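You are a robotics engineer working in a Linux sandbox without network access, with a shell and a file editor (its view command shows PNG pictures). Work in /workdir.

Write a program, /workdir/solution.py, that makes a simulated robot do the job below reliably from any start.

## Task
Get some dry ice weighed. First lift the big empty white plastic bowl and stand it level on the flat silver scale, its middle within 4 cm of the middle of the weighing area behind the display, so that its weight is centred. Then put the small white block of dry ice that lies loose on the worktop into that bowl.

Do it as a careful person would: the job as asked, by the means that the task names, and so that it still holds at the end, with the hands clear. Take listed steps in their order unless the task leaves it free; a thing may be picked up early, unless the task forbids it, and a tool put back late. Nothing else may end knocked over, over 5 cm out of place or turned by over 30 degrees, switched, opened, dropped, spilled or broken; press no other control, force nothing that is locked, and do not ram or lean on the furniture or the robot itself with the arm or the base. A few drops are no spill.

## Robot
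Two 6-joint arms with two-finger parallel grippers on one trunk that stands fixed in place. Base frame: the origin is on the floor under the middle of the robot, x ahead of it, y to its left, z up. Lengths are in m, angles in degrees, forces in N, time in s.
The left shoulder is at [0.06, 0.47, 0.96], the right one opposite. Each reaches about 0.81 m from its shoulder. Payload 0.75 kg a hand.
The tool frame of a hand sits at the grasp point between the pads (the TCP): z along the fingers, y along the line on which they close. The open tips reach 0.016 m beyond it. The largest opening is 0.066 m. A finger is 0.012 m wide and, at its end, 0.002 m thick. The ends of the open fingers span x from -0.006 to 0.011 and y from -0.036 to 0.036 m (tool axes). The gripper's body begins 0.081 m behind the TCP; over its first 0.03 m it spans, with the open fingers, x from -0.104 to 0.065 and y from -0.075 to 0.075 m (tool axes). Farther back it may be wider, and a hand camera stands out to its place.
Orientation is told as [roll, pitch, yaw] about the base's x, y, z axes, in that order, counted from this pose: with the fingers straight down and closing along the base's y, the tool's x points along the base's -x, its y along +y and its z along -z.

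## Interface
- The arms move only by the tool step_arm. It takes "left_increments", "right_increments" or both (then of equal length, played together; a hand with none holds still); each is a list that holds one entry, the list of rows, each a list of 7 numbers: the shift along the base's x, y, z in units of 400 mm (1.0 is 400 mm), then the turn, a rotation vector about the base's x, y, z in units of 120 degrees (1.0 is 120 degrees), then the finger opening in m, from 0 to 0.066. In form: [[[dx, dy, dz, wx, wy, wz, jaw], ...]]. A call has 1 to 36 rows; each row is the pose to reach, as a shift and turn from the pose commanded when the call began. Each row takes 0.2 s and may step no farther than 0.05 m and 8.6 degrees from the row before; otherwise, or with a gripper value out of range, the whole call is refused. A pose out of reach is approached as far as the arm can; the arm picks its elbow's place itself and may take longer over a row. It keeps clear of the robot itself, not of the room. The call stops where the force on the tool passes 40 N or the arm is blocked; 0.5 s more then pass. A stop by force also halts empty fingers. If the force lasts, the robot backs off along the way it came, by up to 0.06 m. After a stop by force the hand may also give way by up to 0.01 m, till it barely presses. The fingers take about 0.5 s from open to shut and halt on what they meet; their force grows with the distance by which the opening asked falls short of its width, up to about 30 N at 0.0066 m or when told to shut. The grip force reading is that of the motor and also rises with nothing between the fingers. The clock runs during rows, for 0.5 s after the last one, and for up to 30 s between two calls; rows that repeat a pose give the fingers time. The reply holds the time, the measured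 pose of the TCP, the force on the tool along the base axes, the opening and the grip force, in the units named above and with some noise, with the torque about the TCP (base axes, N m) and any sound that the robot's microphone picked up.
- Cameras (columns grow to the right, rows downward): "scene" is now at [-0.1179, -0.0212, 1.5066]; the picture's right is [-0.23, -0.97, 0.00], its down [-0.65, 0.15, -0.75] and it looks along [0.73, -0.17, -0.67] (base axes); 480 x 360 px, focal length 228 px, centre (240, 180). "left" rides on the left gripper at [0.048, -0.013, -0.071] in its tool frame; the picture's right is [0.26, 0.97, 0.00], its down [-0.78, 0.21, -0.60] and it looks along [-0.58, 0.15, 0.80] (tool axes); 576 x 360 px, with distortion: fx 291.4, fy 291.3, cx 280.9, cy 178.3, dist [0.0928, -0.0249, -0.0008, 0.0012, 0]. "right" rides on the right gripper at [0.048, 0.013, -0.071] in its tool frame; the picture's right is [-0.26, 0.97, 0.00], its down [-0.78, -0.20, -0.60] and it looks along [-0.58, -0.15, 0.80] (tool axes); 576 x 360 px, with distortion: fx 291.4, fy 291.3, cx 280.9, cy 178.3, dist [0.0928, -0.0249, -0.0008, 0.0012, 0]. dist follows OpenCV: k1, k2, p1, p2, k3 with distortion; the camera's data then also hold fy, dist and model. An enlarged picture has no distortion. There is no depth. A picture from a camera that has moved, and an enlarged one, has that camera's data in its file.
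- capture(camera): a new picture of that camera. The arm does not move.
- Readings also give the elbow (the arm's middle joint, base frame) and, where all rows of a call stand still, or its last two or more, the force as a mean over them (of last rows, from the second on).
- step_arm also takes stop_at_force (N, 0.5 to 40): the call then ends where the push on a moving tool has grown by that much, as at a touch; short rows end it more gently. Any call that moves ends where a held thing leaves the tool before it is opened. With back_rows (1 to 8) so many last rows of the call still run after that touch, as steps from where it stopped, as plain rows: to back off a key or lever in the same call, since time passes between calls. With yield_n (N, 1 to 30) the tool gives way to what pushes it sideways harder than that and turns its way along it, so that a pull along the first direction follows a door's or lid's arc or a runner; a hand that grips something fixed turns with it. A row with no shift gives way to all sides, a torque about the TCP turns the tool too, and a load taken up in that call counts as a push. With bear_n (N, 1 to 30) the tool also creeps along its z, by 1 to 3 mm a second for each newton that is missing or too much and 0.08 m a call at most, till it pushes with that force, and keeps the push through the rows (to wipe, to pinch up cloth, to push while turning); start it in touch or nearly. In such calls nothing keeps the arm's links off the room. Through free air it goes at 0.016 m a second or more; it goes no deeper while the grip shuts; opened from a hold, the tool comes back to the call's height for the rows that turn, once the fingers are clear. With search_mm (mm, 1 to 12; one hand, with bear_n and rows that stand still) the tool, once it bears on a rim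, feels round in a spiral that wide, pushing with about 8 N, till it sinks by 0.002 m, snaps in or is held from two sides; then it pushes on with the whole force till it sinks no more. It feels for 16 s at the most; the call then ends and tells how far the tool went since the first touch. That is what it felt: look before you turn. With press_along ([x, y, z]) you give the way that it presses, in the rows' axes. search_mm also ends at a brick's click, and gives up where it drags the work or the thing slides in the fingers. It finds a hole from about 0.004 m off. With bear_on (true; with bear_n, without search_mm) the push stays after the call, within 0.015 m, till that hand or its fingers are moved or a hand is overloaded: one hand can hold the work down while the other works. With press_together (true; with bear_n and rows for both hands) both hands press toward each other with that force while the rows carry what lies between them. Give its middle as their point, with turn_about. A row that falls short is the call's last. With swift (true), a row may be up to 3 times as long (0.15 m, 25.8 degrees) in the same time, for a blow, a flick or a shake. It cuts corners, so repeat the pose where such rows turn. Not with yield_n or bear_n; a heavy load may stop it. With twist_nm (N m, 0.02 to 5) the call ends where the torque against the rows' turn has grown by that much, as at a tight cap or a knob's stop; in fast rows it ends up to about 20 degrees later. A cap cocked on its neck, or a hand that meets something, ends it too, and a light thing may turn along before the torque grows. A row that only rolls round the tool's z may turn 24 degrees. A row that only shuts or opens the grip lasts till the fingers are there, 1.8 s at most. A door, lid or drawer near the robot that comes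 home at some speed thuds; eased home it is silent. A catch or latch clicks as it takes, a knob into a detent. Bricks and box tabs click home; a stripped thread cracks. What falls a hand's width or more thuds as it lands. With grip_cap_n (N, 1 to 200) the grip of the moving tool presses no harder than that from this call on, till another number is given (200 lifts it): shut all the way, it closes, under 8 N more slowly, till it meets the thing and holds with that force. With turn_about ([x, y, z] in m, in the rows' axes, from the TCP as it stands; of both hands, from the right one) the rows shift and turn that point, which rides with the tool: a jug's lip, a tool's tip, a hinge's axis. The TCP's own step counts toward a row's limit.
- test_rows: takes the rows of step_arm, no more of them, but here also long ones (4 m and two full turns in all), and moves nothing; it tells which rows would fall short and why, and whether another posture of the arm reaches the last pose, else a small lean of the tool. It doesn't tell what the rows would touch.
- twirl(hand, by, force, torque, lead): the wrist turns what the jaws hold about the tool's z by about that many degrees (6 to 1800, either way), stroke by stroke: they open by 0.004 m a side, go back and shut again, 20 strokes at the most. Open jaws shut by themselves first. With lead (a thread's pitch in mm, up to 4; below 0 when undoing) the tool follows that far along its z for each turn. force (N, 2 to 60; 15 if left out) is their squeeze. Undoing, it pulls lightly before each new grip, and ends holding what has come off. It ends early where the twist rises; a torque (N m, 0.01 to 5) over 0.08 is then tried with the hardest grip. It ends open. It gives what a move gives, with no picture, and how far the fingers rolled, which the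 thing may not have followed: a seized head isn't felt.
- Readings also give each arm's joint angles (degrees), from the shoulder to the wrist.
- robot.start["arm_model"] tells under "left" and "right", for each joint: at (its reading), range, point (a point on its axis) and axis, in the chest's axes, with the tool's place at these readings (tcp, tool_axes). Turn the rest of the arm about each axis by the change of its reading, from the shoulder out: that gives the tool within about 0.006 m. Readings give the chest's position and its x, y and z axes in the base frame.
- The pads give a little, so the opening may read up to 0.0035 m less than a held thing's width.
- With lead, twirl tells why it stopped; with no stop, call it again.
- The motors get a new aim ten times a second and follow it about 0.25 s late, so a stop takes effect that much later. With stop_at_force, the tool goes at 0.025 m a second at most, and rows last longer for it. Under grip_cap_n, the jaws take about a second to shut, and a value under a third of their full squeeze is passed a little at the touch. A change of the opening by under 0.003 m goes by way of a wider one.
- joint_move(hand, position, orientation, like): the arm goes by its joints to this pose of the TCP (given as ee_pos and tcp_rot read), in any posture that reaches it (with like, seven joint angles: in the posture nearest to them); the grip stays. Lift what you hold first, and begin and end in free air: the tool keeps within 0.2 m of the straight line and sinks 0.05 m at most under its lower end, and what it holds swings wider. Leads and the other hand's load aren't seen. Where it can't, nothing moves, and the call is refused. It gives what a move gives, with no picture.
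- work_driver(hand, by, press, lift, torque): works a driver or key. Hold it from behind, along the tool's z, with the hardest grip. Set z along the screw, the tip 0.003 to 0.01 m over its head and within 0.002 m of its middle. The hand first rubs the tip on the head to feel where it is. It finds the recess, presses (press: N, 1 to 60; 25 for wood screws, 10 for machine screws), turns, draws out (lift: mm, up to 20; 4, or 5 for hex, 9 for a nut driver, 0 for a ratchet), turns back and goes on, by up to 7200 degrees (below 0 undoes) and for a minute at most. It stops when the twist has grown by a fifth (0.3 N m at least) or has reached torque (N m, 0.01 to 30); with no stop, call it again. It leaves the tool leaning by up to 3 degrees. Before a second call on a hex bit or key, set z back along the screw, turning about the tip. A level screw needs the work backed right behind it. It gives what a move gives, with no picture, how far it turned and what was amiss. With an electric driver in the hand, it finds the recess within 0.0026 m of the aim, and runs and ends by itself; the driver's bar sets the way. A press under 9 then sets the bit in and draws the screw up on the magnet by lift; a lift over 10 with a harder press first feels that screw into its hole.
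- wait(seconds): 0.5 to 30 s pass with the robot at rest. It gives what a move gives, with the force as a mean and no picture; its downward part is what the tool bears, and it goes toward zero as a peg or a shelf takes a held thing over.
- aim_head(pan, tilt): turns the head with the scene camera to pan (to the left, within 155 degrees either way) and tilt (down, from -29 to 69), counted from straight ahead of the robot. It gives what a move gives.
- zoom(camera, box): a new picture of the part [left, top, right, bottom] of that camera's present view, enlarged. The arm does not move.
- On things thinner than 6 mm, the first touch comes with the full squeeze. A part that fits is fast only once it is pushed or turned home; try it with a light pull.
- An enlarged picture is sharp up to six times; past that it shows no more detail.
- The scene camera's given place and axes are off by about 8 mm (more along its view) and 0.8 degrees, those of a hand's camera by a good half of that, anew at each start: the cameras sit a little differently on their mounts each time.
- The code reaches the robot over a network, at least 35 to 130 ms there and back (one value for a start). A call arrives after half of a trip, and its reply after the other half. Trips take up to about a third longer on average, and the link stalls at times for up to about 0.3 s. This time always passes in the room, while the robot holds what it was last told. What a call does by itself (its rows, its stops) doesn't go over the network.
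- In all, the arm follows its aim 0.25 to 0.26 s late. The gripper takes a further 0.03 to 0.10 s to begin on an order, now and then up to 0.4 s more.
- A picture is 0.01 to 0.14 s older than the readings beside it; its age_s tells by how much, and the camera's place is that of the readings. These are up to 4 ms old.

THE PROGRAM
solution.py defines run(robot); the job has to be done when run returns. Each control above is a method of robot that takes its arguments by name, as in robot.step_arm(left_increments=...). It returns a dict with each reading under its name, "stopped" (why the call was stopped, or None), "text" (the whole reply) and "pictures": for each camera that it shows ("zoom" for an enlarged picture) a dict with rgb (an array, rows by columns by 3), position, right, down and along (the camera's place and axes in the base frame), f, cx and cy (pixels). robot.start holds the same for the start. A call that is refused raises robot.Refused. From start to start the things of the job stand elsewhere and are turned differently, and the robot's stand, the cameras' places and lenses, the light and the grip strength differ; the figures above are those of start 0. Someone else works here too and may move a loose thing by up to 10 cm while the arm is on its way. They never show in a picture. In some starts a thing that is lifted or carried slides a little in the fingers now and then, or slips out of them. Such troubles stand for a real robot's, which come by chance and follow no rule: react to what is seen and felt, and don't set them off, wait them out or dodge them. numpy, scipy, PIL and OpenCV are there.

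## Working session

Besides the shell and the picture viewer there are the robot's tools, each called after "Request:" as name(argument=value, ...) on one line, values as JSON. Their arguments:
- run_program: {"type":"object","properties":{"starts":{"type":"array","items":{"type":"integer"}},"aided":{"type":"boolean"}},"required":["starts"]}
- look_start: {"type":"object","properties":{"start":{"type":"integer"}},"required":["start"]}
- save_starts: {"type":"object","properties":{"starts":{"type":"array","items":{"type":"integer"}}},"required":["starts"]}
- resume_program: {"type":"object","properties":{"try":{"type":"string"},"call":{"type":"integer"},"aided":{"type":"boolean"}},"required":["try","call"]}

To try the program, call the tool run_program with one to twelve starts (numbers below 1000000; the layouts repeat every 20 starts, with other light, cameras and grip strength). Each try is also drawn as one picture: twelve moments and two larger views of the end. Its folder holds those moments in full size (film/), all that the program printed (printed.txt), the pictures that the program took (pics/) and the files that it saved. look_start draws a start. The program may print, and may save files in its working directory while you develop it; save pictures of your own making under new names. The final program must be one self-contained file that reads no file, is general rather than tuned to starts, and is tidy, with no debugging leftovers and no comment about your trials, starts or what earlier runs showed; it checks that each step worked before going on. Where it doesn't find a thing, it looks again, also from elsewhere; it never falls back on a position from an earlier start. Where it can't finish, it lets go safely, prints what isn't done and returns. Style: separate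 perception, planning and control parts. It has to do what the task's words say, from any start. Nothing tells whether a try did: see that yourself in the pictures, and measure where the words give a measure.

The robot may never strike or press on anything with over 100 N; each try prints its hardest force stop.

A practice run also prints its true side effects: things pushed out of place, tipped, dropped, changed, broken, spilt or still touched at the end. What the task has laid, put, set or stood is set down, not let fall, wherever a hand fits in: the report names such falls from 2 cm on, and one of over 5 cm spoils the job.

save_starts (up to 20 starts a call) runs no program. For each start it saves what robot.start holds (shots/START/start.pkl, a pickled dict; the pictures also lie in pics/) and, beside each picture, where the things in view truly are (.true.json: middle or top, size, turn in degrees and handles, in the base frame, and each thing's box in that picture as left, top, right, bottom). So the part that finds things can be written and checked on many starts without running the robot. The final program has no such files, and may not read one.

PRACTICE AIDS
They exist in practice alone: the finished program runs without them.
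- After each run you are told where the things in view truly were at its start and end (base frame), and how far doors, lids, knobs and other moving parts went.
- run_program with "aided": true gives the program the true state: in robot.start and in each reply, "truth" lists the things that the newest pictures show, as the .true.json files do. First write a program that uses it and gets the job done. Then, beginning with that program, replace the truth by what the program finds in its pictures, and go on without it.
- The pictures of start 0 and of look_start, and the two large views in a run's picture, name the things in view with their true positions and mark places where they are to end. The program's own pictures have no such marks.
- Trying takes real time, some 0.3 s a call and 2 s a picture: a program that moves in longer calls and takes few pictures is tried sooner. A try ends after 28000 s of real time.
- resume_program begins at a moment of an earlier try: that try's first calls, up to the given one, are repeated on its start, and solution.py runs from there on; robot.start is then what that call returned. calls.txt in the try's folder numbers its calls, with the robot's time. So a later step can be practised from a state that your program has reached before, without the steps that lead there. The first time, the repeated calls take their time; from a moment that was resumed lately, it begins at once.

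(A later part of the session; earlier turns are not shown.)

```bash
cd /workdir && sed -n 420,460p parts/20_perception.py; cat parts/30_planning.py
```

```text
    def bowl_near(self, expected, radius):
        view = self._close_up(expected.p + 0.04 * UP, radius + 0.14)
        found = match_bowl(view, expected, radius, (0.03, 0.03, 0.015, 0, 0, 0), view.robot_mask())
        middle = np.array([0, 0, 0.05])
        if found.holds(0.25, 0.7):
            return view.slid_to(found.pose, found.pose.to_world(middle), expected.to_world(middle)[2])
        return None

    def held_bowl(self, expected):
        """The carried bowl; the hand's height stands in for its distance."""
        view = self._close_up(expected.p + 0.04 * UP, 0.2)
        found = match_bowl(view, expected, 0.04, (0.03, 0.03, 0.03, 10, 10, 0), view.robot_mask(), tilts=(12,))
        if found.holds(0.25, 0.6):
            return view.slid_to(found.pose, found.pose.to_world(RIM_PINCH), expected.to_world(RIM_PINCH)[2])
        return None

    # ---- By a hand's camera: things as that hand's readings place them ----

    def bowl_from_hand(self, hand, expected, radius, carried=None):
        """A carried block hides part of the bowl."""
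        view = self._capture(hand.name, hand.correction)
        hidden = carried is not None and view.covered_by(ICE.vertices(carried), 0.008)
        pivot = RIM_PINCH if carried is None else np.zeros(3)
        found = match_bowl(view, expected, radius, (0.03, 0.03, 0.008, 4, 4, 0), hidden, pivot=pivot)
        return found.pose if found.holds(0.18, 0.8) else None

    def ice_from_hand(self, hand, expected, radius):
        """Of the block's two like ends, the one nearer to the expected turn is its x."""
        view = self._capture(hand.name, hand.correction)
        found = match_ice(view, expected, radius, 0.02)
        if found.holds(0.6, 0.75) and is_whiter_than_round_it(view, found.pose):
            return Pose(found.pose.p, turn(UP, 180 * (found.pose.R[:, 0] @ expected.R[:, 0] < 0)) @ found.pose.R)
        return None

# =============================================================================
# Planning
# =============================================================================

RIM_LEAN = 29.0                 # the outer fingertip then props the bowl's wall
RIM_DEPTH = 0.024
RIM_OPENING = 0.052
RIM_STANDOFF = 0.085
BOWL_LIFT = 0.020               # over the scale's top
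BOWL_CARRY_Z = WORKTOP_Z + SCALE_SIZE[2] + BOWL_LIFT
LANDING_TILT = 1.5              # far side first: that way the bowl can pivot in the grip
BOWL_STRIDE = 0.06
ICE_STANDOFF = 0.09
TIP_GAP = 0.003
RELEASE_GAP = 0.014
CLUTTER_HEIGHT = 0.21
TRAVEL_Z = 1.13
SPARE_REACH = 0.020             # a nearly straight arm reads friction as a large force
ROOMY = 0.016                   # clearance that the errors of sight and readings don't use up


class ArmModel:
    """The reach and the wrist's limits of one arm."""

    def __init__(self, start, name):
        model = start["arm_model"][name]
        points = np.array(model["point"]) + start["chest position"]
        self.name = name
        self.side = 1 if name == "left" else -1
        self.shoulder = points[1]
        self.upper = np.linalg.norm(points[3] - points[1])
        self.fore = np.linalg.norm(points[5] - points[3])
        self.max_bend = model["range"][5][1]
        self.max_roll = model["range"][6][1]
        self.rest = Pose(np.array([0.21, 0.44 * self.side, 1.17]), FINGERS_DOWN)

    def posture(self, pose):
        """The spare reach, and the swivel, bend and roll of the wrist."""
        span = pose.p - WRIST_TO_TCP * pose.z - self.shoulder
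        length = np.linalg.norm(span)
        cosine = (self.fore ** 2 + length ** 2 - self.upper ** 2) / (2 * self.fore * length)
        slope = angle_between(UP, span) + np.degrees(np.arccos(np.clip(cosine, -1, 1)))
        m = (turn(UP, heading_of(span)) @ turn([0, 1, 0], slope)).T @ pose.R
        swivel, roll = np.degrees(np.arctan2([m[1, 2], m[2, 1]], [m[0, 2], -m[2, 0]]))
        return self.upper + self.fore - length, swivel, angle_between(UP, m[:, 2]), roll

    def spare(self, pose):
        """The reach left over at this pose; below zero if it can't be taken."""
        spare, swivel, bend, roll = self.posture(pose)
        usable = abs(swivel) < 90 and 12 < bend < self.max_bend - 4 and abs(roll) < self.max_roll - 20
        return spare if usable else -1.0

    def leaned_into_reach(self, pose):
        """The pose with its fingers pointing just as far outward as the reach asks."""
        axis = np.cross(pose.p - self.shoulder, UP)
        for lean in range(0, 50, 3):
            leaned = Pose(pose.p, turn(axis, lean) @ pose.R)
            if self.spare(leaned) >= SPARE_REACH:
                return leaned
        return pose

    def free_path(self, waypoints, step):
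        """Poses through the waypoints in free air, where the hand may lean as it needs."""
        path = waypoints[:1]
        for waypoint in waypoints[1:]:
            path += self._unwound(path[-1], waypoint)
        return [self.leaned_into_reach(pose) for pose in poses_along(path, step, 15)]

    def high_road(self, start, end):
        """Up, over everything and down again."""
        corners = [Pose(np.array([*pose.p[:2], max(pose.p[2], TRAVEL_Z)]), pose.R) for pose in (start, end)]
        return self.free_path([start, *corners, end], 0.06)

    def _unwound(self, a, b):
        """Waypoints from a to b on which the wrist rolls the way that its stops allow."""
        roll = self.posture(self.leaned_into_reach(b))[3] - self.posture(self.leaned_into_reach(a))[3]
        if abs(roll) < 120:
            return [b]
        start = Pose(a.p, a.R @ turn(UP, roll / 2))
        end = Pose(b.p, b.R @ turn(UP, -roll / 2))
        return [start.toward(end, 0.5), b]


def hand_outline(opening):
    """Points on the hand's surface in its tool frame, without the fingertips."""
    def block(near, far, count):
        shares = np.array(list(itertools.product(*(np.linspace(0, 1, n) for n in count))))
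        shares = shares[((shares == 0) | (shares == 1)).any(axis=1)]
        u, v, w = shares.T[:, :, None]
        x0, x1, y0, y1, z = ((1 - w) * np.array(near) + w * np.array(far)).T
        return np.column_stack([x0 + u[:, 0] * (x1 - x0), y0 + v[:, 0] * (y1 - y0), z])

    half = opening / 2
    finger = np.vstack([
        block((-0.009, 0.012, half, half + 0.009, -0.002), (-0.02, 0.02, half, half + 0.028, -0.05), (3, 2, 5)),
        block((-0.02, 0.02, half, half + 0.028, -0.06), (-0.02, 0.022, half, half + 0.03, -0.074), (3, 3, 2))])
    rail = block((-0.025, 0.033, -0.075, 0.075, -0.078), (-0.025, 0.033, -0.075, 0.075, -0.11), (4, 10, 2))
    camera = block((0.044, 0.066, -0.026, 0.026, -0.067), (0.044, 0.066, -0.026, 0.026, -0.1), (2, 4, 2))
    bracket = block((-0.106, -0.06, -0.022, 0.022, -0.083), (-0.11, -0.06, -0.022, 0.022, -0.13), (4, 3, 3))
    wrist = block((-0.03, 0.03, -0.03, 0.03, -0.13), (-0.03, 0.03, -0.03, 0.03, -0.23), (3, 3, 4))
    return np.vstack([finger, finger * [1, -1, 1], rail, camera, bracket, wrist])


def distance_to_bowl(bowl, points):
    local = bowl.to_local(points)
    section = np.column_stack([np.hypot(local[:, 0], local[:, 1]), local[:, 2]])
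    profile = np.array([BOWL_FOOT, BOWL_KNEE, BOWL_INNER_EDGE, BOWL_CREST, BOWL_SHOULDER, BOWL_SKIRT])
    distances = []
    for a, b in zip(profile, profile[1:]):
        share = np.clip((section - a) @ (b - a) / ((b - a) @ (b - a)), 0, 1)
        distances.append(np.linalg.norm(section - a - share[:, None] * (b - a), axis=1))
    return np.min(distances, axis=0) - 0.002


def distance_to_scale(scale, points):
    beyond = np.abs(scale.to_local(points) - [0, 0, SCALE_SIZE[2] / 2]) - SCALE_SIZE / 2
    return np.linalg.norm(np.maximum(beyond, 0), axis=1) + np.minimum(beyond.max(axis=1), 0)


@dataclass
class Obstacles:
    """What a hand has to keep clear of."""
    clutter: Clutter
    scale: Pose
    bowl: Pose = None

    def clearance(self, poses, outline):
        points = np.vstack([pose.to_world(outline) for pose in poses])
        height = points[:, 2] - WORKTOP_Z
        distances = [height + 0.01, distance_to_scale(self.scale, points) + 0.005,
                     np.maximum(self.clutter.distance(points), height - CLUTTER_HEIGHT)]
        if self.bowl is not None:
            distances.append(distance_to_bowl(self.bowl, points))
        return float(np.min(distances))


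def merit(spare, clearance):
    """Reach and room count up to a comfortable margin; a lack of either counts heavily."""
    return (min(spare, 0.04) + 4 * min(spare - SPARE_REACH, 0)
            + 2 * min(clearance, 0.03) + 4 * min(clearance - 0.012, 0))


def rim_grip(bowl, heading, side):
    """The hand's pose on the rim, from which the bowl's middle lies toward heading."""
    along = heading_vector(heading)
    inward = unit(along - (along @ bowl.z) * bowl.z)
    sine, cosine = np.sin(np.radians(RIM_LEAN)), np.cos(np.radians(RIM_LEAN))
    z = inward * sine - bowl.z * cosine
    y = side * (inward * cosine + bowl.z * sine)
    pinch = bowl.p + RIM_PINCH[0] * inward + RIM_PINCH[2] * bowl.z
    return Pose(pinch + RIM_DEPTH * z, np.column_stack([np.cross(y, z), y, z]))


def bowl_goal(scale, clutter):
    """The middle of the weighing area, eased a little away from anything close."""
    middle = pan_middle(scale)
    shifts = [np.zeros(3)] + [0.01 * heading_vector(heading) for heading in range(0, 360, 30)]
    return middle + max(shifts, key=lambda shift: min(clutter.distance([middle + shift])[0], BOWL_RADIUS + 0.03)
                        - 0.3 * np.linalg.norm(shift))


def bowl_route(start, goal, clutter):
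    """Stations for the bowl's middle: round the clutter, and always over the worktop."""
    start, goal = (np.array([*point[:2], BOWL_CARRY_Z]) for point in (start, goal))

    def stations(corners, stride):
        waypoints = [Pose(point, np.eye(3)) for point in (start, *corners, goal)]
        return np.array([pose.p for pose in poses_along(waypoints, stride, 90)])

    def worth(corners):
        points = stations(corners, 0.01)
        room = np.minimum(clutter.distance(points) - BOWL_RADIUS, 0.035)
        footing = np.minimum(points[:, 0] - clutter.front_edge - BOWL_FOOT[0] - 0.015, 0)
        return 2 * room.mean() + room.min() + 3 * footing.min() - 0.001 * len(points)

    routes = [[]]
    if flat_distance(start, goal) > 0.08:
        for x, first, last in itertools.product(goal[0] - np.arange(0, 0.16, 0.015), (0.05, 0.25), (0.7, 0.9)):
            routes.append([np.array([x, start[1] + share * (goal[1] - start[1]), BOWL_CARRY_Z])
                           for share in (first, last)])
    return [start, *stations(max(routes, key=worth), BOWL_STRIDE)]


@dataclass
class BowlPlan:
    arm: ArmModel
    stations: list      # level poses of the carried bowl, x from the hand to its middle

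    @property
    def heading(self):
        return heading_of(self.stations[0].R[:, 0])

    def grip(self, bowl):
        return rim_grip(bowl, self.heading, self.arm.side)


def plan_bowl(arms, scene, goal, tried):
    """Choose the arm, the place on the rim and how the hand swings round on the way.

    The hand had best end beside the bowl, where it doesn't hide it from the head.
    """
    route = bowl_route(scene.bowl.p, goal, scene.clutter)
    obstacles, outline = Obstacles(scene.clutter, scene.scale), hand_outline(RIM_OPENING)
    best, best_worth = None, -np.inf
    for arm, first, last in itertools.product(arms, range(-75, 76, 15), range(-90, 91, 15)):
        if abs(last - first) > 20 * (len(route) - 1):
            continue
        plan = BowlPlan(arm, [standing(*point, yaw) for point, yaw in zip(route, np.linspace(first, last, len(route)))])
        poses = [plan.grip(scene.bowl)] + [rim_grip(s, heading_of(s.R[:, 0]), arm.side) for s in plan.stations]
        poses += [pose.backed(RIM_STANDOFF) for pose in (poses[0], poses[-1])]
        spare = min(arm.spare(pose) for pose in poses)
        if spare < 0.005:
            continue
        hiding = max(45 + arm.side * (last - heading_of(goal)), 0)
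        repeats = sum(other.arm is arm and abs(other.heading - first) < 10 for other in tried)
        worth = (merit(spare, obstacles.clearance(poses, outline)) - 4e-4 * hiding - 0.01 * repeats
                 - 1e-4 * abs(first) - 1.5e-4 * abs(last - first))
        if worth > best_worth:
            best, best_worth = plan, worth
    return best


@dataclass
class IcePlan:
    arm: ArmModel
    quarter: int        # the fingers close across the block's width (even) or length (odd)
    pitch: float
    roll: float
    clearance: float = 0.0

    @property
    def width(self):
        return ICE_SIZE[0 if self.quarter % 2 else 1]

    @property
    def opening(self):
        return min(self.width + 0.032, FULL_OPENING)

    def grip(self, ice):
        """The hand's pose on the block, with the fingertips just over what it lies on."""
        R = (ice.R @ turn(UP, 90 * self.quarter) @ turn([0, 1, 0], self.pitch)
             @ turn([1, 0, 0], self.roll) @ FINGERS_DOWN)
        tips = np.array([[x, y * self.opening / 2, TIP_REACH] for x in (-0.005, 0.009) for y in (-1, 1)])
        p = ice.p - R @ [0.001, 0.0, 0.006]
        p[2] = ice.p[2] + TIP_GAP - (tips @ R.T)[:, 2].min()
        return Pose(p, R)

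    def lookout(self, ice):
        """The pose from which the hand's camera has the block well in its picture."""
        pose = self.grip(ice).backed(ICE_STANDOFF)
        return pose.shifted(0.022 * pose.R[:, 0])


def plan_ice_pick(arms, ice, obstacles, tried=(), quarters=range(4)):
    """Choose the arm and the lean of the hand that leave the most room."""
    best, best_worth = None, -np.inf
    for arm, quarter, pitch, roll in itertools.product(arms, quarters, range(-49, 50, 7), (0, -8, 8)):
        plan = IcePlan(arm, quarter, pitch, roll)
        grip = plan.grip(ice)
        poses = [grip.backed(distance) for distance in (0, 0.02, 0.045)] + [plan.lookout(ice)]
        spare = min(arm.spare(pose) for pose in poses)
        if spare < 0.005:
            continue
        plan.clearance = obstacles.clearance(poses, hand_outline(plan.opening))
        repeats = sum(other.arm is arm and other.quarter == quarter and abs(other.pitch - pitch) < 10 for other in tried)
        worth = (merit(spare, plan.clearance) - 3e-4 * abs(pitch) - 2e-3 * abs(roll) - 0.01 * repeats
                 - 0.02 * (quarter % 2) - 4e-5 * abs(arm.posture(grip)[3]))
        if worth > best_worth:
            best, best_worth = plan, worth
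    return best


@dataclass
class Landing:
    """The hand's poses over and at the place where it sets the block down."""
    over: Pose
    release: Pose
    yaw: float = 0.0


def plan_ice_release(pick, ice, obstacles, yaws=range(-180, 180, 20)):
    """Over the rim and onto the bowl's floor, with the block nearly level."""
    arm, grip, bowl = pick.arm, pick.grip(ice), obstacles.bowl
    held = grip.inverse() @ ice
    upright = Pose(grip.p, turn_between(grip.z, -UP) @ grip.R)
    lean = angle_between(grip.z, -UP)
    outward = unit((bowl.p - arm.shoulder) * [1, 1, 0])
    outline = hand_outline(pick.width + RELEASE_GAP)
    corners = held.to_world([[x * ICE_SIZE[0] / 2, y * ICE_SIZE[1] / 2, 0] for x in (-1, 1) for y in (-1, 1)])
    best, best_worth = None, -np.inf
    for offset, yaw, share, extra in itertools.product((0.01, 0, -0.012, -0.025), yaws, (0, 0.35, 0.7), range(0, 29, 7)):
        R = turn(np.cross(outward, UP), extra) @ turn(UP, yaw) @ grip.toward(upright, share).R
        p = bowl.p + offset * outward - R @ held.p
        p[2] = bowl.p[2] + BOWL_FLOOR - (corners @ R.T)[:, 2].min()
        release = Pose(p, R)
        spare = arm.spare(release)
        if spare < 0.005:
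            continue
        over = arm.leaned_into_reach(release.shifted((BOWL_HEIGHT + 0.022) * UP))
        spare = min(spare, arm.spare(over) + 0.02, arm.spare(over.toward(release, 0.5)) + 0.01)
        clearance = obstacles.clearance([over.toward(release, s) for s in (0, 0.5, 0.8, 1)], outline)
        worth = (merit(spare, clearance) - 8e-4 * (share * lean + extra) - 0.25 * abs(offset)
                 - 1e-4 * abs(arm.posture(release)[3] - arm.posture(grip)[3]))
        if worth > best_worth:
            best, best_worth = Landing(over, release, yaw), worth
    return best


def plan_ice_parking(pick, scene):
    """The nearest place where the block is out of the bowl's way."""
    arm, ice, grip = pick.arm, scene.ice, pick.grip(scene.ice)
    goal = bowl_goal(scene.scale, scene.clutter)
    places = grid(area_round(ice.p, 0.26), 0.02).reshape(-1, 3) + WORKTOP_Z * UP
    route = np.array(bowl_route(scene.bowl.p, goal, scene.clutter))
    free = ((np.linalg.norm(places[:, None, :2] - route[:, :2], axis=2).min(axis=1) > BOWL_RADIUS + 0.12)
            & (scene.clutter.distance(places) > 0.09) & (places[:, 0] > scene.clutter.front_edge + 0.08))
    obstacles, outline = Obstacles(scene.clutter, scene.scale, scene.bowl), hand_outline(FULL_OPENING)
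    for place in sorted(places[free], key=lambda place: flat_distance(place, ice.p)):
        release = grip.shifted(place - ice.p)
        over = release.shifted(0.035 * UP)
        if min(arm.spare(release), arm.spare(over)) > SPARE_REACH and obstacles.clearance([over], outline) > ROOMY:
            return Landing(over, release)
    return None


def low_road(arm, start, end, obstacles):
    """Carry the block low, so that it can't fall far, and rise only where something is in the way."""
    outline = np.vstack([hand_outline(ICE_SIZE[0]), circle(0.02, TIP_REACH + 0.004, 8)])
    needed = min(0.02, obstacles.clearance([start], outline), obstacles.clearance([end], outline)) - 0.002
    poses, heights, z = arm.free_path([start, Pose(np.append(end.p[:2], start.p[2]), end.R)], 0.03), [], start.p[2]
    for pose in poses:
        while z < TRAVEL_Z and obstacles.clearance([pose.shifted((z - start.p[2]) * UP)], outline) < needed:
            z += 0.01
        heights.append(z)
    raised = [Pose(np.append(pose.p[:2], z), pose.R) for pose, z in zip([start] + poses, heights + [max(z, end.p[2])])]
    return [*raised, end]


def plan_lookout(arms, spot, obstacles):
    """An arm and a high pose, well beside all clutter, from which its camera sees this spot."""
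    outline = hand_outline(FULL_OPENING)
    best, best_worth = None, 0.0
    for arm, yaw, lean in itertools.product(arms, range(-180, 180, 30), (0, 15, 30)):
        R = turn(np.cross(spot - arm.shoulder, UP), lean) @ turn(UP, yaw) @ FINGERS_DOWN
        pose = Pose(spot + R @ [0.04, 0, -0.19], R)
        eye = pose.to_world([0.048, 0, -0.071])
        sight = distance_to_bowl(obstacles.bowl, np.linspace(spot + 0.01 * UP, eye, 40)).min()
        room = min(obstacles.clutter.distance(pose.to_world(outline)).min() - 0.06,
                   obstacles.clearance([pose], outline) - 0.025)
        worth = min(arm.spare(pose) - 0.01, room, 0.03) * min(sight, 0.04) * (sight > 0)
        if worth > best_worth:
            best, best_worth = (arm, pose), worth
    return best


def hiding_places(scene):
    """Where the block may lie out of the head camera's sight."""
    beside = [scene.bowl.p * [1, 1, 0] + WORKTOP_Z * UP + 0.15 * heading_vector(heading) for heading in (40, 0, -50)]
    return [scene.ice.p] * (scene.ice is not None) + beside


def is_bowl_placed(scene):
    return flat_distance(scene.bowl.p, pan_middle(scene.scale)) < 0.028 and angle_between(scene.bowl.z, UP) < LEVEL


def is_ice_in_the_way(arms, scene):
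    """Would the bowl pass over the block, or leave too little room to pick it up?"""
    goal = bowl_goal(scene.scale, scene.clutter)
    now, then = (plan_ice_pick(arms, scene.ice, Obstacles(scene.clutter, scene.scale, bowl))
                 for bowl in (scene.bowl, standing(*goal)))
    if now is None or now.clearance < 0:
        return False
    return flat_distance(goal, scene.ice.p) < BOWL_RADIUS + 0.02 or then.clearance < min(ROOMY, now.clearance - 0.003)
```

```bash
cd /workdir && cat parts/40_control.py parts/50_job.py; cat dev/trace.py
```

```text
# =============================================================================
# Control
# =============================================================================

ROW_SHIFT, ROW_TURN, MAX_ROWS = 0.4, 120.0, 36
BRISK, CAREFUL, SLOW, CREEP = 0.035, 0.018, 0.008, 0.004    # m a row
SAG = 0.011                                                 # by which a rising arm trails its aim
EMPTY_WIDTH = 0.004


class Mishap(Exception):
    """A step didn't go as planned; the job looks again and goes on from what it sees."""


class Hand:
    """Moves one hand. Its soft joints trail the aim, so it corrects by the readings."""

    def __init__(self, robot, name):
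        self.robot = robot
        self.name = name
        self.arm = ArmModel(robot.start, name)
        self.correction = np.zeros(3)   # makes the readings agree with the head camera
        self._read(robot.start)
        self.aim = self.pose
        self.jaw = FULL_OPENING
        self.refuge = None      # while it holds a thing: a pose at which that could be let go
        self.engaged = False    # whether its fingers may be round something

    def _read(self, reply):
        angles = Rotation.from_euler("xyz", reply[f"{self.name}_tcp_rot"], degrees=True)
        self.pose = Pose(reply[f"{self.name}_ee_pos"] + self.correction, angles.as_matrix() @ FINGERS_DOWN)
        self.width = reply[f"{self.name}_width"]

    def _correct(self, shift):
        self.correction, self.arm.shoulder = self.correction + shift, self.arm.shoulder + shift
        self.pose, self.aim = self.pose.shifted(shift), self.aim.shifted(shift)
        self.refuge = self.refuge and self.refuge.shifted(shift)

    def align(self, seen, known, point=(0, 0, 0)):
        """Correct the readings, so that this point of a thing that the hand has seen is at its known place."""
        shift = known.to_world(point) - seen.to_world(point)
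        self._correct(shift)
        return seen.shifted(shift)

    def _play(self, poses, **options):
        """Send the poses as rows. Only a stop that the options ask for is no mishap."""
        for first in range(0, len(poses), MAX_ROWS):
            batch = poses[first:first + MAX_ROWS]
            rows = [[*map(float, (pose.p - self.aim.p) / ROW_SHIFT),
                     *map(float, self.aim.turn_to(pose) / ROW_TURN), self.jaw] for pose in batch]
            reply = self.robot.step_arm(**{f"{self.name}_increments": [rows]}, **options)
            self._read(reply)
            stop = reply["stopped"]
            self.aim = self.pose if stop else batch[-1]
            if self.refuge is not None and self.width < EMPTY_WIDTH:
                self.refuge = None
                raise Mishap(f"the {self.name} hand lost its hold")
            if stop and options:
                return
            if stop:
                raise Mishap(f"the {self.name} arm stopped: {stop}")

    def go(self, waypoints, speed=BRISK, **options):
        """Aim through the waypoints, without correcting."""
        self._play(poses_along([self.aim, *waypoints], speed, 7.5), **options)

    def fly(self, waypoints):
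        """Go through free air, where the hand may lean as its reach asks."""
        self.go(self.arm.free_path([self.aim, *waypoints], 0.03), CAREFUL)

    def travel(self, target):
        self.go(self.arm.high_road(self.aim, target))

    def nudge(self, target, speed=CAREFUL, **options):
        """Move the aim by what the hand still lacks to be at the target."""
        self.go([Pose(self.aim.p + target.p - self.pose.p, target.R @ self.pose.R.T @ self.aim.R)], speed, **options)

    def settle(self, target, tolerance=0.003, speed=CAREFUL, tries=4):
        """Nudge until the readings are at the target."""
        for _ in range(tries):
            self.nudge(target, speed)
            if np.linalg.norm(target.p - self.pose.p) < tolerance:
                break

    def set_jaw(self, opening):
        self.jaw = float(np.clip(opening, 0, FULL_OPENING))
        self._play([self.aim] * 3)

    def grasp(self, least, most):
        self.set_jaw(0)
        if not least < self.width < most:
            raise Mishap(f"the {self.name} hand shut to {self.width * 1000:.0f} mm, which is no good grip")
        self.refuge = self.pose

    def set_down(self, contact):
        """Lower what the hand holds until it stands; contact is where that should be."""
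        self.refuge = contact
        self.settle(contact.shifted(0.012 * UP), 0.004)
        # Friction can pass for a light touch, so a stop too far up is tried again with more force.
        for force in (5, 11):
            self.nudge(contact.shifted(-0.035 * UP), CREEP, stop_at_force=force)
            if self.pose.p[2] < contact.p[2] + 0.007:
                break

    def release(self, opening):
        self.refuge = None
        self.set_jaw(opening)

    def back_off(self, distance):
        """Draw the open fingers out along their length."""
        self.withdraw([self.pose.backed(share * distance) for share in (0.35, 1)])

    def withdraw(self, waypoints):
        self.engaged = False
        self.fly([pose.shifted(SAG * UP) for pose in waypoints])

    def let_go(self):
        """After a mishap: set down what is held and get the fingers clear."""
        if self.refuge is not None:
            self.fly([Pose(np.append(self.refuge.p[:2], max(self.aim.p[2], self.refuge.p[2])), self.refuge.R)])
            self.set_down(self.refuge)
        if self.engaged:
            self.release(max(self.jaw, self.width + 0.025))
            self.back_off(0.06)

    def park(self):
        self._correct(-self.correction)
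        self.jaw = FULL_OPENING if self.pose.p[2] > TRAVEL_Z - 0.12 else self.jaw
        if np.linalg.norm(self.aim.p - self.arm.rest.p) > 0.02:
            self.travel(self.arm.rest)


# =============================================================================
# The job
# =============================================================================

MAX_STEPS = 14
CAMERAS_DIFFER = 0.07   # at most, on the place of one thing


class Stuck(Exception):
    """The job can't be finished."""


class Job:
    def __init__(self, robot):
        self.robot = robot
        self.hands = {name: Hand(robot, name) for name in ("left", "right")}
        self.arms = [hand.arm for hand in self.hands.values()]
        self.eyes = Eyes(robot)
        self.scene = Scene()
        self.bowl_home = None
        self.tries = []     # each grip that was begun: the thing's place and the plan

    def do(self):
        """Look, do the next step and look again, until the things are seen to be in place."""
        for _ in range(MAX_STEPS):
            try:
                self.clear_hands()
                if not self.eyes.survey(self.scene):
                    raise Stuck("the bowl or the scale can't be found")
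                if is_bowl_placed(self.scene) and self.scene.ice_in_bowl:
                    return
                self.next_step()
            except (Mishap, self.robot.Refused) as mishap:
                print(f"Looking again, since {mishap}.")
        raise Stuck("too many steps went wrong")

    def clear_hands(self):
        for hand in self.hands.values():
            hand.let_go()
            hand.park()

    def next_step(self):
        scene = self.scene
        if self.bowl_home is None:
            self.bowl_home = scene.bowl.p
        if not is_bowl_placed(scene):
            if scene.ice_in_view and not scene.ice_in_bowl and is_ice_in_the_way(self.arms, scene):
                self.move_ice(into_bowl=False)
            else:
                self.move_bowl(bowl_goal(scene.scale, scene.clutter))
            return
        if not scene.ice_in_view:
            self.search_for_ice()
        self.move_ice(into_bowl=True)

    def tried_on(self, thing):
        """The plans already tried on a thing where it is now."""
        return [plan for place, plan in self.tries if flat_distance(place, thing.p) < 0.012]

    @staticmethod
    def make_sure_of(name, expected, by_head, by_hand, looked_again):
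        """The head camera tells even a small move; where the arm blocks it, the hand's has to do."""
        if by_hand is None:
            raise Mishap(f"the hand's camera doesn't find the {name}")
        seen, limit = (by_hand, 0.03) if by_head is None else (by_head, 0.015)
        if (flat_distance(by_hand.p, expected.p) > CAMERAS_DIFFER
                or flat_distance(seen.p, expected.p) > limit and not looked_again):
            raise Mishap(f"the {name} isn't where it was")

    @staticmethod
    def close_in(hand, grip_on, thing, look, point=(0, 0, 0)):
        """Bring the fingers round the thing, with one more look half-way."""
        hand.engaged = True
        hand.nudge(grip_on(thing).backed(0.045))
        seen = look(hand, thing, 0.01)
        if seen is None or flat_distance(seen.p, thing.p) > 0.025:
            raise Mishap("the thing in front of the fingers has gone")
        hand.settle(grip_on(hand.align(seen, thing, point)), speed=SLOW, tries=3)

    # ---- The bowl ----

    def move_bowl(self, goal):
        plan = plan_bowl(self.arms, self.scene, goal, self.tried_on(self.scene.bowl))
        if plan is None:
            raise Stuck("the bowl or its place is out of reach")
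        hand = self.hands[plan.arm.name]
        held = self.take_bowl(hand, plan)
        for station in plan.stations:
            held = self.carry_bowl_to(hand, held, station, 0.006 if station is plan.stations[-1] else 0.02)
        landing = Pose(goal, plan.stations[-1].R @ turn([0, 1, 0], LANDING_TILT))
        hand.set_down(hand.arm.leaned_into_reach(landing @ held.inverse()))
        hand.release(RIM_OPENING)
        hand.back_off(RIM_STANDOFF)

    def take_bowl(self, hand, plan):
        """Grip the rim. Returns the bowl's pose in the hand."""
        bowl = Pose(self.scene.bowl.p, turn_between(UP, self.scene.bowl.z) @ plan.stations[0].R)
        looked_again = bool(self.tried_on(bowl))
        self.tries.append((bowl.p, plan))
        hand.travel(plan.grip(bowl).backed(RIM_STANDOFF))
        seen = self.eyes.bowl_from_hand(hand, bowl, 0.05)
        self.make_sure_of("bowl", bowl, self.eyes.bowl_near(bowl, 0.06), seen, looked_again)
        hand.jaw = RIM_OPENING
        self.close_in(hand, plan.grip, hand.align(seen, bowl, RIM_PINCH), self.eyes.bowl_from_hand, RIM_PINCH)
        hand.grasp(0.006, 0.028)
        return hand.pose.inverse() @ bowl

    def carry_bowl_to(self, hand, held, station, tolerance):
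        """Bring the bowl level to a station, by what the head camera sees of it in the hand."""
        for _ in range(3):
            hand.settle(hand.arm.leaned_into_reach(station @ held.inverse()), 0.006, tries=2)
            hand.refuge = hand.pose.shifted(-BOWL_LIFT * UP)
            bowl = self.eyes.held_bowl(hand.pose @ held)
            if bowl is None:
                raise Mishap("the bowl isn't seen in the hand")
            held = hand.pose.inverse() @ bowl
            if (flat_distance(bowl.p, station.p) < tolerance and bowl.p[2] > station.p[2] - 0.008
                    and angle_between(bowl.z, UP) < LEVEL):
                break
        return held

    # ---- The dry ice ----

    def search_for_ice(self):
        """Look with a hand's camera where the head's can't see."""
        scene = self.scene
        for spot in hiding_places(scene):
            lookout = plan_lookout(self.arms, spot, Obstacles(scene.clutter, scene.scale, scene.bowl))
            if lookout is None:
                continue
            hand = self.hands[lookout[0].name]
            hand.travel(lookout[1])
            ice = self.eyes.ice_from_hand(hand, standing(*spot), 0.14)
            hand.park()
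            if ice is not None:
                scene.ice = Pose(np.append(ice.p[:2], support_height(scene.scale, ice.p)), ice.R)
                return
        raise Mishap("the dry ice isn't found")

    def move_ice(self, into_bowl):
        """Put the block into the bowl, or else down where the bowl will leave room round it."""
        scene, ice = self.scene, self.scene.ice
        obstacles = Obstacles(scene.clutter, scene.scale, scene.bowl)
        plan = plan_ice_pick(self.arms, ice, obstacles, self.tried_on(ice))
        if plan is None:
            raise Stuck("the dry ice is out of reach")
        if plan.clearance < 0.002 and flat_distance(ice.p, scene.bowl.p) < BOWL_RADIUS + 0.06 and into_bowl:
            self.move_bowl(self.bowl_home)
            return
        hand = self.hands[plan.arm.name]
        seen = self.look_at_ice(hand, plan)

        # With the readings corrected, the arm's reach is known better.
        plan = plan_ice_pick([plan.arm], ice, obstacles, quarters=[plan.quarter])
        landing = plan and (plan_ice_release(plan, ice, obstacles) if into_bowl else plan_ice_parking(plan, scene))
        if landing is None:
            raise Mishap("the dry ice, or a place for it, is out of this arm's reach")
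        hand.jaw = plan.opening
        self.close_in(hand, plan.grip, seen, self.eyes.ice_from_hand)
        hand.grasp(0.013, 0.042)
        held = hand.pose.inverse() @ seen

        road = low_road(plan.arm, plan.grip(ice).backed(0.035), landing.over, obstacles)
        hand.fly([pose.shifted(SAG * UP) for pose in road])
        if into_bowl:
            self.look_at_bowl_below(hand, hand.pose @ held)
            landing = plan_ice_release(plan, ice, obstacles, landing.yaw + np.array([0, -15, 15])) or landing
            hand.nudge(landing.over)
        scene.ice = landing.release @ held
        hand.set_down(landing.release)
        hand.release(hand.width + RELEASE_GAP)
        hand.withdraw([landing.over.shifted(SAG * UP)])

    def look_at_ice(self, hand, plan):
        """Bring the hand's camera over the block and align the hand by it."""
        scene, ice = self.scene, self.scene.ice
        looked_again = bool(self.tried_on(ice))
        self.tries.append((ice.p, plan))
        hand.travel(plan.lookout(ice))
        seen = self.eyes.ice_from_hand(hand, ice, 0.12)
        self.make_sure_of("dry ice", ice, self.eyes.ice_near(scene, ice, 0.06), seen, looked_again)
        return hand.align(seen, ice)

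    def look_at_bowl_below(self, hand, carried):
        """Make sure that the bowl still stands on the scale, and align the hand by it."""
        bowl = self.scene.bowl
        by_head = self.eyes.bowl_near(bowl, 0.06)
        by_hand = self.eyes.bowl_from_hand(hand, bowl, 0.04, carried) or by_head
        self.make_sure_of("bowl", bowl, by_head, by_hand, False)
        hand.align(by_hand, bowl)


def run(robot):
    job = Job(robot)
    try:
        job.do()
        print("Done: the bowl stands centred on the scale, with the dry ice in it.")
    except Stuck as stuck:
        with contextlib.suppress(Mishap, robot.Refused):
            job.clear_hands()
        placed = job.scene.bowl is not None and is_bowl_placed(job.scene)
        left = ["standing the bowl on the scale"] * (not placed) + ["putting the dry ice into the bowl"]
        print(f"Not done, since {stuck}: {', '.join(left)}.")


# ---- development wrapper (not part of the final program) ----
import pickle as _pk, traceback as _tb, builtins as _b
_LOG=[]; _F=[None]
def _w(*a):
    _F[0]=_F[0] or open('trace.txt','w'); _F[0].write(' '.join(map(str,a))+'\n'); _F[0].flush()
def print(*a): _w('PRINT',*a); _b.print(*a)
def _fmt(x):
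    if isinstance(x,Pose): return f"P({(x.p*1000).round().astype(int).tolist()} yaw {heading_of(x.R[:,0]):.0f} tilt {angle_between(x.z,UP):.1f})"
    if isinstance(x,Sighting): return f"S({_fmt(x.pose)} seen {x.seen:.2f} sup {x.support:.2f})"
    if isinstance(x,IcePlan): return f"IcePlan({x.arm.name} q{x.quarter} p{x.pitch} r{x.roll} cl {x.clearance*1000:.0f})"
    if isinstance(x,BowlPlan): return f"BowlPlan({x.arm.name} {[_fmt(s) for s in (x.stations[0],x.stations[-1])]} n{len(x.stations)})"
    if isinstance(x,Landing): return f'Landing({_fmt(x.release)} yaw {x.yaw})'
    if isinstance(x,(tuple,list)): return '('+', '.join(map(_fmt,x))+')'
    if isinstance(x,(View,ArmModel)): return ''
    return str(x)
_TAG=['']
def _wrap(o,n):
    f=o[n] if isinstance(o,dict) else getattr(o,n)
    def g(*a,**k):
        old=_TAG[0]; _TAG[0]=n
        try: r=f(*a,**k)
        finally: _TAG[0]=old
        if r is not None or n in('held_bowl','bowl_from_hand','ice_from_hand','_find_scale','_find_loose_ice','bowl_near','ice_near'): _w('  ',n,_fmt(r))
        return r
    if isinstance(o,dict): o[n]=g
    else: setattr(o,n,g)
for _n in('match_bowl','match_ice','plan_bowl','plan_ice_pick','plan_ice_release','plan_ice_parking','plan_lookout','is_ice_in_the_way'): _wrap(globals(),_n)
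for _n in('_find_bowl','_find_scale','_find_loose_ice','held_bowl','bowl_near','ice_near','bowl_from_hand','ice_from_hand'): _wrap(Eyes,_n)
for _n in('set_down','grasp','release','back_off','park','travel','let_go','fly'): _wrap(Hand,_n)
class _Rec:
    def __init__(s,r): s.r=r; s.start=r.start; s.Refused=r.Refused; s.read=dict(r.start); s.n=0
    def __getattr__(s,n):
        def f(**kw):
            s.n+=1
            o=getattr(s.r,n)(**kw); s.read.update({k:v for k,v in o.items() if k not in('pictures','text','truth')})
            for c,p in o['pictures'].items():
                _LOG.append(dict(tag=_TAG[0],n=s.n,cam=kw.get('camera'),kind=c,pic={k:(cv2.imencode('.png',v)[1] if k=='rgb' else v) for k,v in p.items()},read={k:v for k,v in s.read.items() if k not in('pictures','text','truth','arm_model')},truth=o.get('truth')))
                _w(s.n,'pic',len(_LOG)-1,c,_TAG[0])
            if n=='step_arm':
                h='left' if 'left_increments' in kw else 'right'; T={t['name']:t for t in o.get('truth') or []}
                w=lambda n:(T[n]['centre'],T[n]['tilt']) if n in T else ''
                _w(s.n,_TAG[0],h[0],o['clock'],o[h+'_ee_pos'],o[h+'_tcp_rot'],'F',o[h+'_contact_force'],'w',o[h+'_width'],o[h+'_grasp_force'],w('cooling bowl'),w('dry ice lump'),(o['stopped'] or '')[:90],*[(k,o[k]) for k in o if not k.startswith(('left_','right_')) and 'joints allow' not in k and not k.startswith(('stopped','stops')) and k not in('stopped','text','clock','pictures','truth','chest position','chest axes','head pan, tilt')])
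                if 'out of reach' in o['text']: _w('TEXT',o['text'][:600])
            return o
        return f
_run=run
def run(robot):
    try: _run(_Rec(robot))
    except Exception: print(_tb.format_exc())
    finally: _pk.dump(_LOG,open('log.pkl','wb'))
```

```bash
cd /workdir && cat dev/p.py dev/data.py dev/v.py dev/sub.py; cat dev/t20.py; cat dev/t19.py; cat dev/t21.py; cat dev/t12.py; ls runs | tail -30
```

```text
import sys; sys.path.insert(0,'dev')
from data import *
import glob, json, time
exec(open('parts/10_geometry.py').read()); exec(open('parts/20_perception.py').read()); exec(open('parts/30_planning.py').read())
np.set_printoptions(precision=1,suppress=True,linewidth=200)
def truth(T):
    o={}
    if 'cooling bowl' in T: c=T['cooling bowl']['centre']; o['bowl']=standing(c[0],c[1],c[2]-.035)
    if 'dry ice lump' in T: c=T['dry ice lump']['centre']; o['ice']=standing(c[0],c[1],c[2]-.011,T['dry ice lump']['yaw'])
    if 'digital scale pan' in T: c=T['digital scale pan']['top']; o['scale']=standing(c[0],c[1]-.018,yaw=90)
    return o
def draw(pic,view,items):
    rgb=pic['rgb'].copy()
    if pic.get('dist') is not None:
        K=np.array([[view.focal[0],0,view.centre[0]],[0,view.focal[1],view.centre[1]],[0,0,1]]); rgb=cv2.undistort(rgb,K,np.array(pic['dist']))
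    for shape,pose,col in items:
        P,n=Matcher(view,shape).outline(pose)
        for u in view.project(P):
            if abs(u).max()<2000: cv2.circle(rgb,(int(u[0]*8+.5),int(u[1]*8+.5)),8,col,-1,cv2.LINE_AA,3)
    return rgb
def shots():
    for k in range(20):
        s=pickle.load(open(f'shots/{k}/start.pkl','rb'))
        t=json.load(open(glob.glob(f'shots/{k}/pics/*scene.true.json')[0]))
        t=t if isinstance(t,list) else t.get('things',t)
        yield k,s,{x['name']:x for x in t}
def tcp(e,h=None):
    h=h or e['cam']; r=e['read']
    return Pose(np.array(r[h+'_ee_pos']),Rotation.from_euler('xyz',r[h+'_tcp_rot'],degrees=True).as_matrix()@FINGERS_DOWN)
import pickle, glob, cv2, numpy as np, os
def logs(pattern='runs/00[56]_start*'):
    for d in sorted(glob.glob(pattern)):
        if not os.path.exists(d+'/log.pkl'): continue
        L=pickle.load(open(d+'/log.pkl','rb'))
        if not L: continue
        for e in L:
            e['pic']['rgb']=cv2.imdecode(e['pic']['rgb'],1); e['run']=d.split('/')[-1]
            e['T']={t['name']:t for t in e['truth'] or []}
        yield d.split('/')[-1],L
def montage(ims,cols,out,labels=None,sc=1):
    ims=[cv2.resize(i,None,fx=sc,fy=sc,interpolation=cv2.INTER_AREA) if sc!=1 else i for i in ims]
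    ims=[np.dstack([i]*3) if i.ndim==2 else i for i in ims]
    H=max(i.shape[0] for i in ims);W=max(i.shape[1] for i in ims); rows=(len(ims)+cols-1)//cols
    M=np.zeros((rows*H,cols*W,3),np.uint8)
    for k,i in enumerate(ims):
        r,c=divmod(k,cols); M[r*H:r*H+i.shape[0],c*W:c*W+i.shape[1]]=i[:,:,::-1]
        if labels: cv2.putText(M,str(labels[k]),(c*W+3,r*H+13),0,0.45,(0,0,255),1)
    cv2.imwrite(out,M,[1,88])
# v.py out cols scale run:idx ...   pictures of a log
import sys; sys.path.insert(0,'dev')
from p import *
ims=[];lab=[]
for a in sys.argv[4:]:
    r,ii=a.split(':'); L=next(logs('runs/'+r))[1]
    for i in ii.split(','): ims.append(L[int(i)]['pic']['rgb']); lab.append(f'{r}:{i} {L[int(i)]["tag"]}')
montage(ims,int(sys.argv[2]),sys.argv[1],lab,float(sys.argv[3]))
def sub(f,a,b):
    f='parts/'+{1:'10_geometry',2:'20_perception',3:'30_planning',4:'40_control',5:'50_job'}[f]+'.py' if isinstance(f,int) else f
    s=open(f).read(); assert s.count(a)==1,(f,a,s.count(a)); open(f,'w').write(s.replace(a,b))
import sys; sys.path.insert(0,'dev')
from p import *
from scipy.optimize import least_squares
from scipy.sparse import lil_matrix
D=[]
def wedge(th,w,s):
    a0,a1,t,b0,b1,T,i0=th
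    return np.array([[x,s*(w/2+y),z] for xs,ys,z in(((a0,a1),(i0,t),.016),((b0,b1),(i0,T),-.014)) for x in xs for y in ys])
th0=np.array([-.004,.007,.002,-.01,.013,.012,0])
seen=set()
for r,L in logs('runs/0[01][890]_*'):
  for tag in('bowl_from_hand','ice_from_hand'):
    e=[e for e in L if e['tag']==tag][0]
    if (r[4:],e['cam']) in seen: continue
    seen.add((r[4:],e['cam']))
    v=View(e['pic']); T=tcp(e); w=e['read'][e['cam']+'_width']; pts=[]
    for s in(-1,1):
        c=v.project(T.to_world([.002,s*w/2,.016])); x0,y0=(c-55).astype(int)
        win=np.exp(v.light[y0:y0+110,x0:x0+110]); win=cv2.resize(win,None,fx=4,fy=4,interpolation=cv2.INTER_CUBIC)
        lo,hi=np.percentile(win,[12,65]); m=(win<np.sqrt(lo*hi)*1.05).astype(np.uint8)
        C=max(cv2.findContours(m,0,1)[0],key=len)[:,0]; C=(C+.5)/4-.5+[x0,y0]
        C=C[np.linalg.norm(C-c,axis=1)<45][::8]; pts.append(C)
    D.append((r,e['cam'],v,T,w,pts))
def res1(th,d,k):
    r,cam,v,T,w,pts=D[k]; o=[]
    for s,C in zip((-1,1),pts):
        H=cv2.convexHull(v.project(T.to_world(wedge(th,w,s)+d)).astype(np.float32))
        o+=[cv2.pointPolygonTest(H,tuple(map(float,c)),True) for c in C]
    return np.array(o)
n=len(D)
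def res(x):
    th=x[:7]/1000; return np.concatenate([np.append(res1(th,x[7+3*k:10+3*k]/1000,k)*.3,x[7+3*k:10+3*k]/5) for k in range(n)]+[[x[6]*3]])
x=np.append(th0*1000,np.zeros(3*n)); S=lil_matrix((len(res(x)),len(x))); i=0
for k in range(n):
    m=len(res1(th0,np.zeros(3),k))+3; S[i:i+m,:7]=1; S[i:i+m,7+3*k:10+3*k]=1; i+=m
S[i,6]=1
x=x+100
o=least_squares(lambda y:res(y-100),x,jac_sparsity=S,loss='soft_l1',f_scale=1.0,diff_step=5e-4,max_nfev=60); x=o.x-100
print('theta',x[:7]); d=x[7:].reshape(-1,3); print('mean',d.mean(0),'sd',d.std(0))
for k in range(n): print(D[k][0][-2:],D[k][1][0],d[k],'%.1f'%np.median(abs(res1(x[:7]/1000,d[k]/1000,k))),end=' | ')
pickle.dump({(D[k][0][4:],D[k][1]):d[k] for k in range(n)},open('/tmp/tips.pkl','wb'))
import sys; sys.path.insert(0,'dev')
from p import *
ims=[];lab=[]
for r,L in list(logs('runs/010_start3[3478]')):
    ov=View(L[0]['pic']); g=Matcher(ov,BOWL).scan(WORK_AREA,.91,.008,1)[0]; v=View(L[1]['pic']); bowl=match_bowl(v,g,.03,(.03,.03,.03,10,10,0)).pose
    C=Clutter(ov); C.update(ov,ov.covered_by(BOWL.vertices(bowl),.005))
    im=cv2.remap(L[0]['pic']['rgb'],cv2.resize(ov.project(C.places).astype(np.float32),None,fx=3,fy=3),None,1)
    t=cv2.resize(C.taken.astype(np.uint8),None,fx=3,fy=3,interpolation=0); cv2.drawContours(im,cv2.findContours(t,1,1)[0],-1,(255,0,0),1)
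    ims.append(np.ascontiguousarray(im[::-1,::-1][:340,200:])); lab.append(r)
for r,L in list(logs('runs/010_start3[347]')):
  for tag in('bowl_from_hand','ice_from_hand'):
    e=[e for e in L if e['tag']==tag][0]; v=View(e['pic']); im=draw(e['pic'],v,[]); T=tcp(e); w=e['read'][e['cam']+'_width']
    for x in(-.006,.011):
        for s in(-1,1):
            for y in (w/2,w/2+.002): cv2.circle(im,tuple(v.project(T.to_world([x,s*y,.016])).round().astype(int)),2,(255,0,0),-1)
    ims.append(im[:200,60:500]); lab.append(r+e['cam'])
montage(ims[:4],2,'/tmp/a.jpg',lab[:4],1); montage(ims[4:],2,'/tmp/b.jpg',lab[4:],1.5)
import sys; sys.path.insert(0,'dev')
from p import *
for r,L in list(logs('runs/0[01][890]_*')):
    ov=View(L[0]['pic']); C=Clutter(ov); light=ov.sample(ov.light,ov.project(C.places),0.)
    g=Matcher(ov,BOWL).scan(WORK_AREA,.91,.008,1)[0].p
    def box(dx,dy): i,j=[slice(*[int((g[k]+a-C.places[0,0,k])/.005) for a in d]) for k,d in enumerate((dx,dy))]; return i,j
    l5,l7=ndimage.black_tophat(light,5),ndimage.black_tophat(light,9)
    print(r[-2:],'cord %.2f %.2f'%tuple(np.percentile(l[box((-.12,.0),(.08,.15))].max(1),20) for l in(l5,l7)),'glass %.2f %.2f'%tuple(np.percentile(l[box((.2,.33),(.55,.8))],99) for l in(l5,l7)),end=' | ')
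exec(open('dev/p.py').read()); exec(open('parts/30_planning.py').read())
E=Eyes(None)
SH=list(shots()); B0={k:truth(T) for k,s,T in SH}
L8=next(logs('runs/005_start0'))[1]; v=View(L8[0]['pic']); t0=truth(L8[0]['T']); C0=Clutter(v)
C0.update(v,np.any([v.covered_by(a.vertices(t0[n].shifted([0.004,-0.005,0])),.006) for a,n in((BOWL,'bowl'),(SCALE,'scale'),(ICE,'ice'))],0))
import copy
def scene_for(t):
    C=copy.copy(C0); d=t['bowl'].p-t0['bowl'].p-[0.004,-0.005,0]; C.places=C0.places+d; C.front_edge+=d[0]
    return Scene(bowl=t['bowl'],scale=t['scale'],ice=t.get('ice'),clutter=C,ice_in_view=True)
if __name__=='__main__' and len(sys.argv)==1:
  for k,s,T in SH:
    t=truth(T); sc=scene_for(t); arms=[ArmModel(s,n) for n in('left','right')]; t1=time.time()
    goal=bowl_goal(sc.scale,sc.clutter); p=plan_bowl(arms,sc,goal,[])
    out=f"{k} {p.arm.name} {p.heading:.0f}>{heading_of(p.stations[-1].R[:,0]):.0f} n{len(p.stations)} minx {min(x.p[0] for x in p.stations)-goal[0]:.3f} ease {(goal-pan_middle(sc.scale))[:2]*1000}"
    if sc.ice is not None:
        way=is_ice_in_the_way(arms,sc); ob=Obstacles(sc.clutter,sc.scale,standing(*goal) if not way else sc.bowl); q=plan_ice_pick(arms,sc.ice,ob); g=q.grip(sc.ice)
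        ld=plan_ice_parking(q,sc) if way else plan_ice_release(q,sc.ice,ob); over,rel=ld.over,ld.release
        road=q.arm.free_path([g]+low_road(q.arm,g.backed(.035),over,ob),.03)
        out+=f" | way {way} {q.arm.name} q{q.quarter} p{q.pitch} r{q.roll} cl {q.clearance*1000:.0f} rel {(rel.p-(sc.ice.p if way else goal))*1000} cl {ob.clearance([rel],hand_outline(q.width+.014))*1000:.0f} road z {[int(1000*(r.p[2]-.9)) for r in road[::max(1,len(road)//6)]]} minspare {min(q.arm.spare(r) for r in road+q.arm.high_road(q.arm.rest,q.lookout(sc.ice)))*1000:.0f}"
    print(out,f"{time.time()-t1:.1f}s")
006_start12
006_start16
006_start2
006_start3
006_start5
006_start8
007_start3
008_start20
008_start28
009_start21
009_start22
009_start23
009_start24
009_start25
009_start26
009_start27
009_start29
009_start30
009_start31
010_start21
010_start26
010_start30
010_start32
010_start33
010_start34
010_start35
010_start36
010_start37
010_start38
010_start39
```

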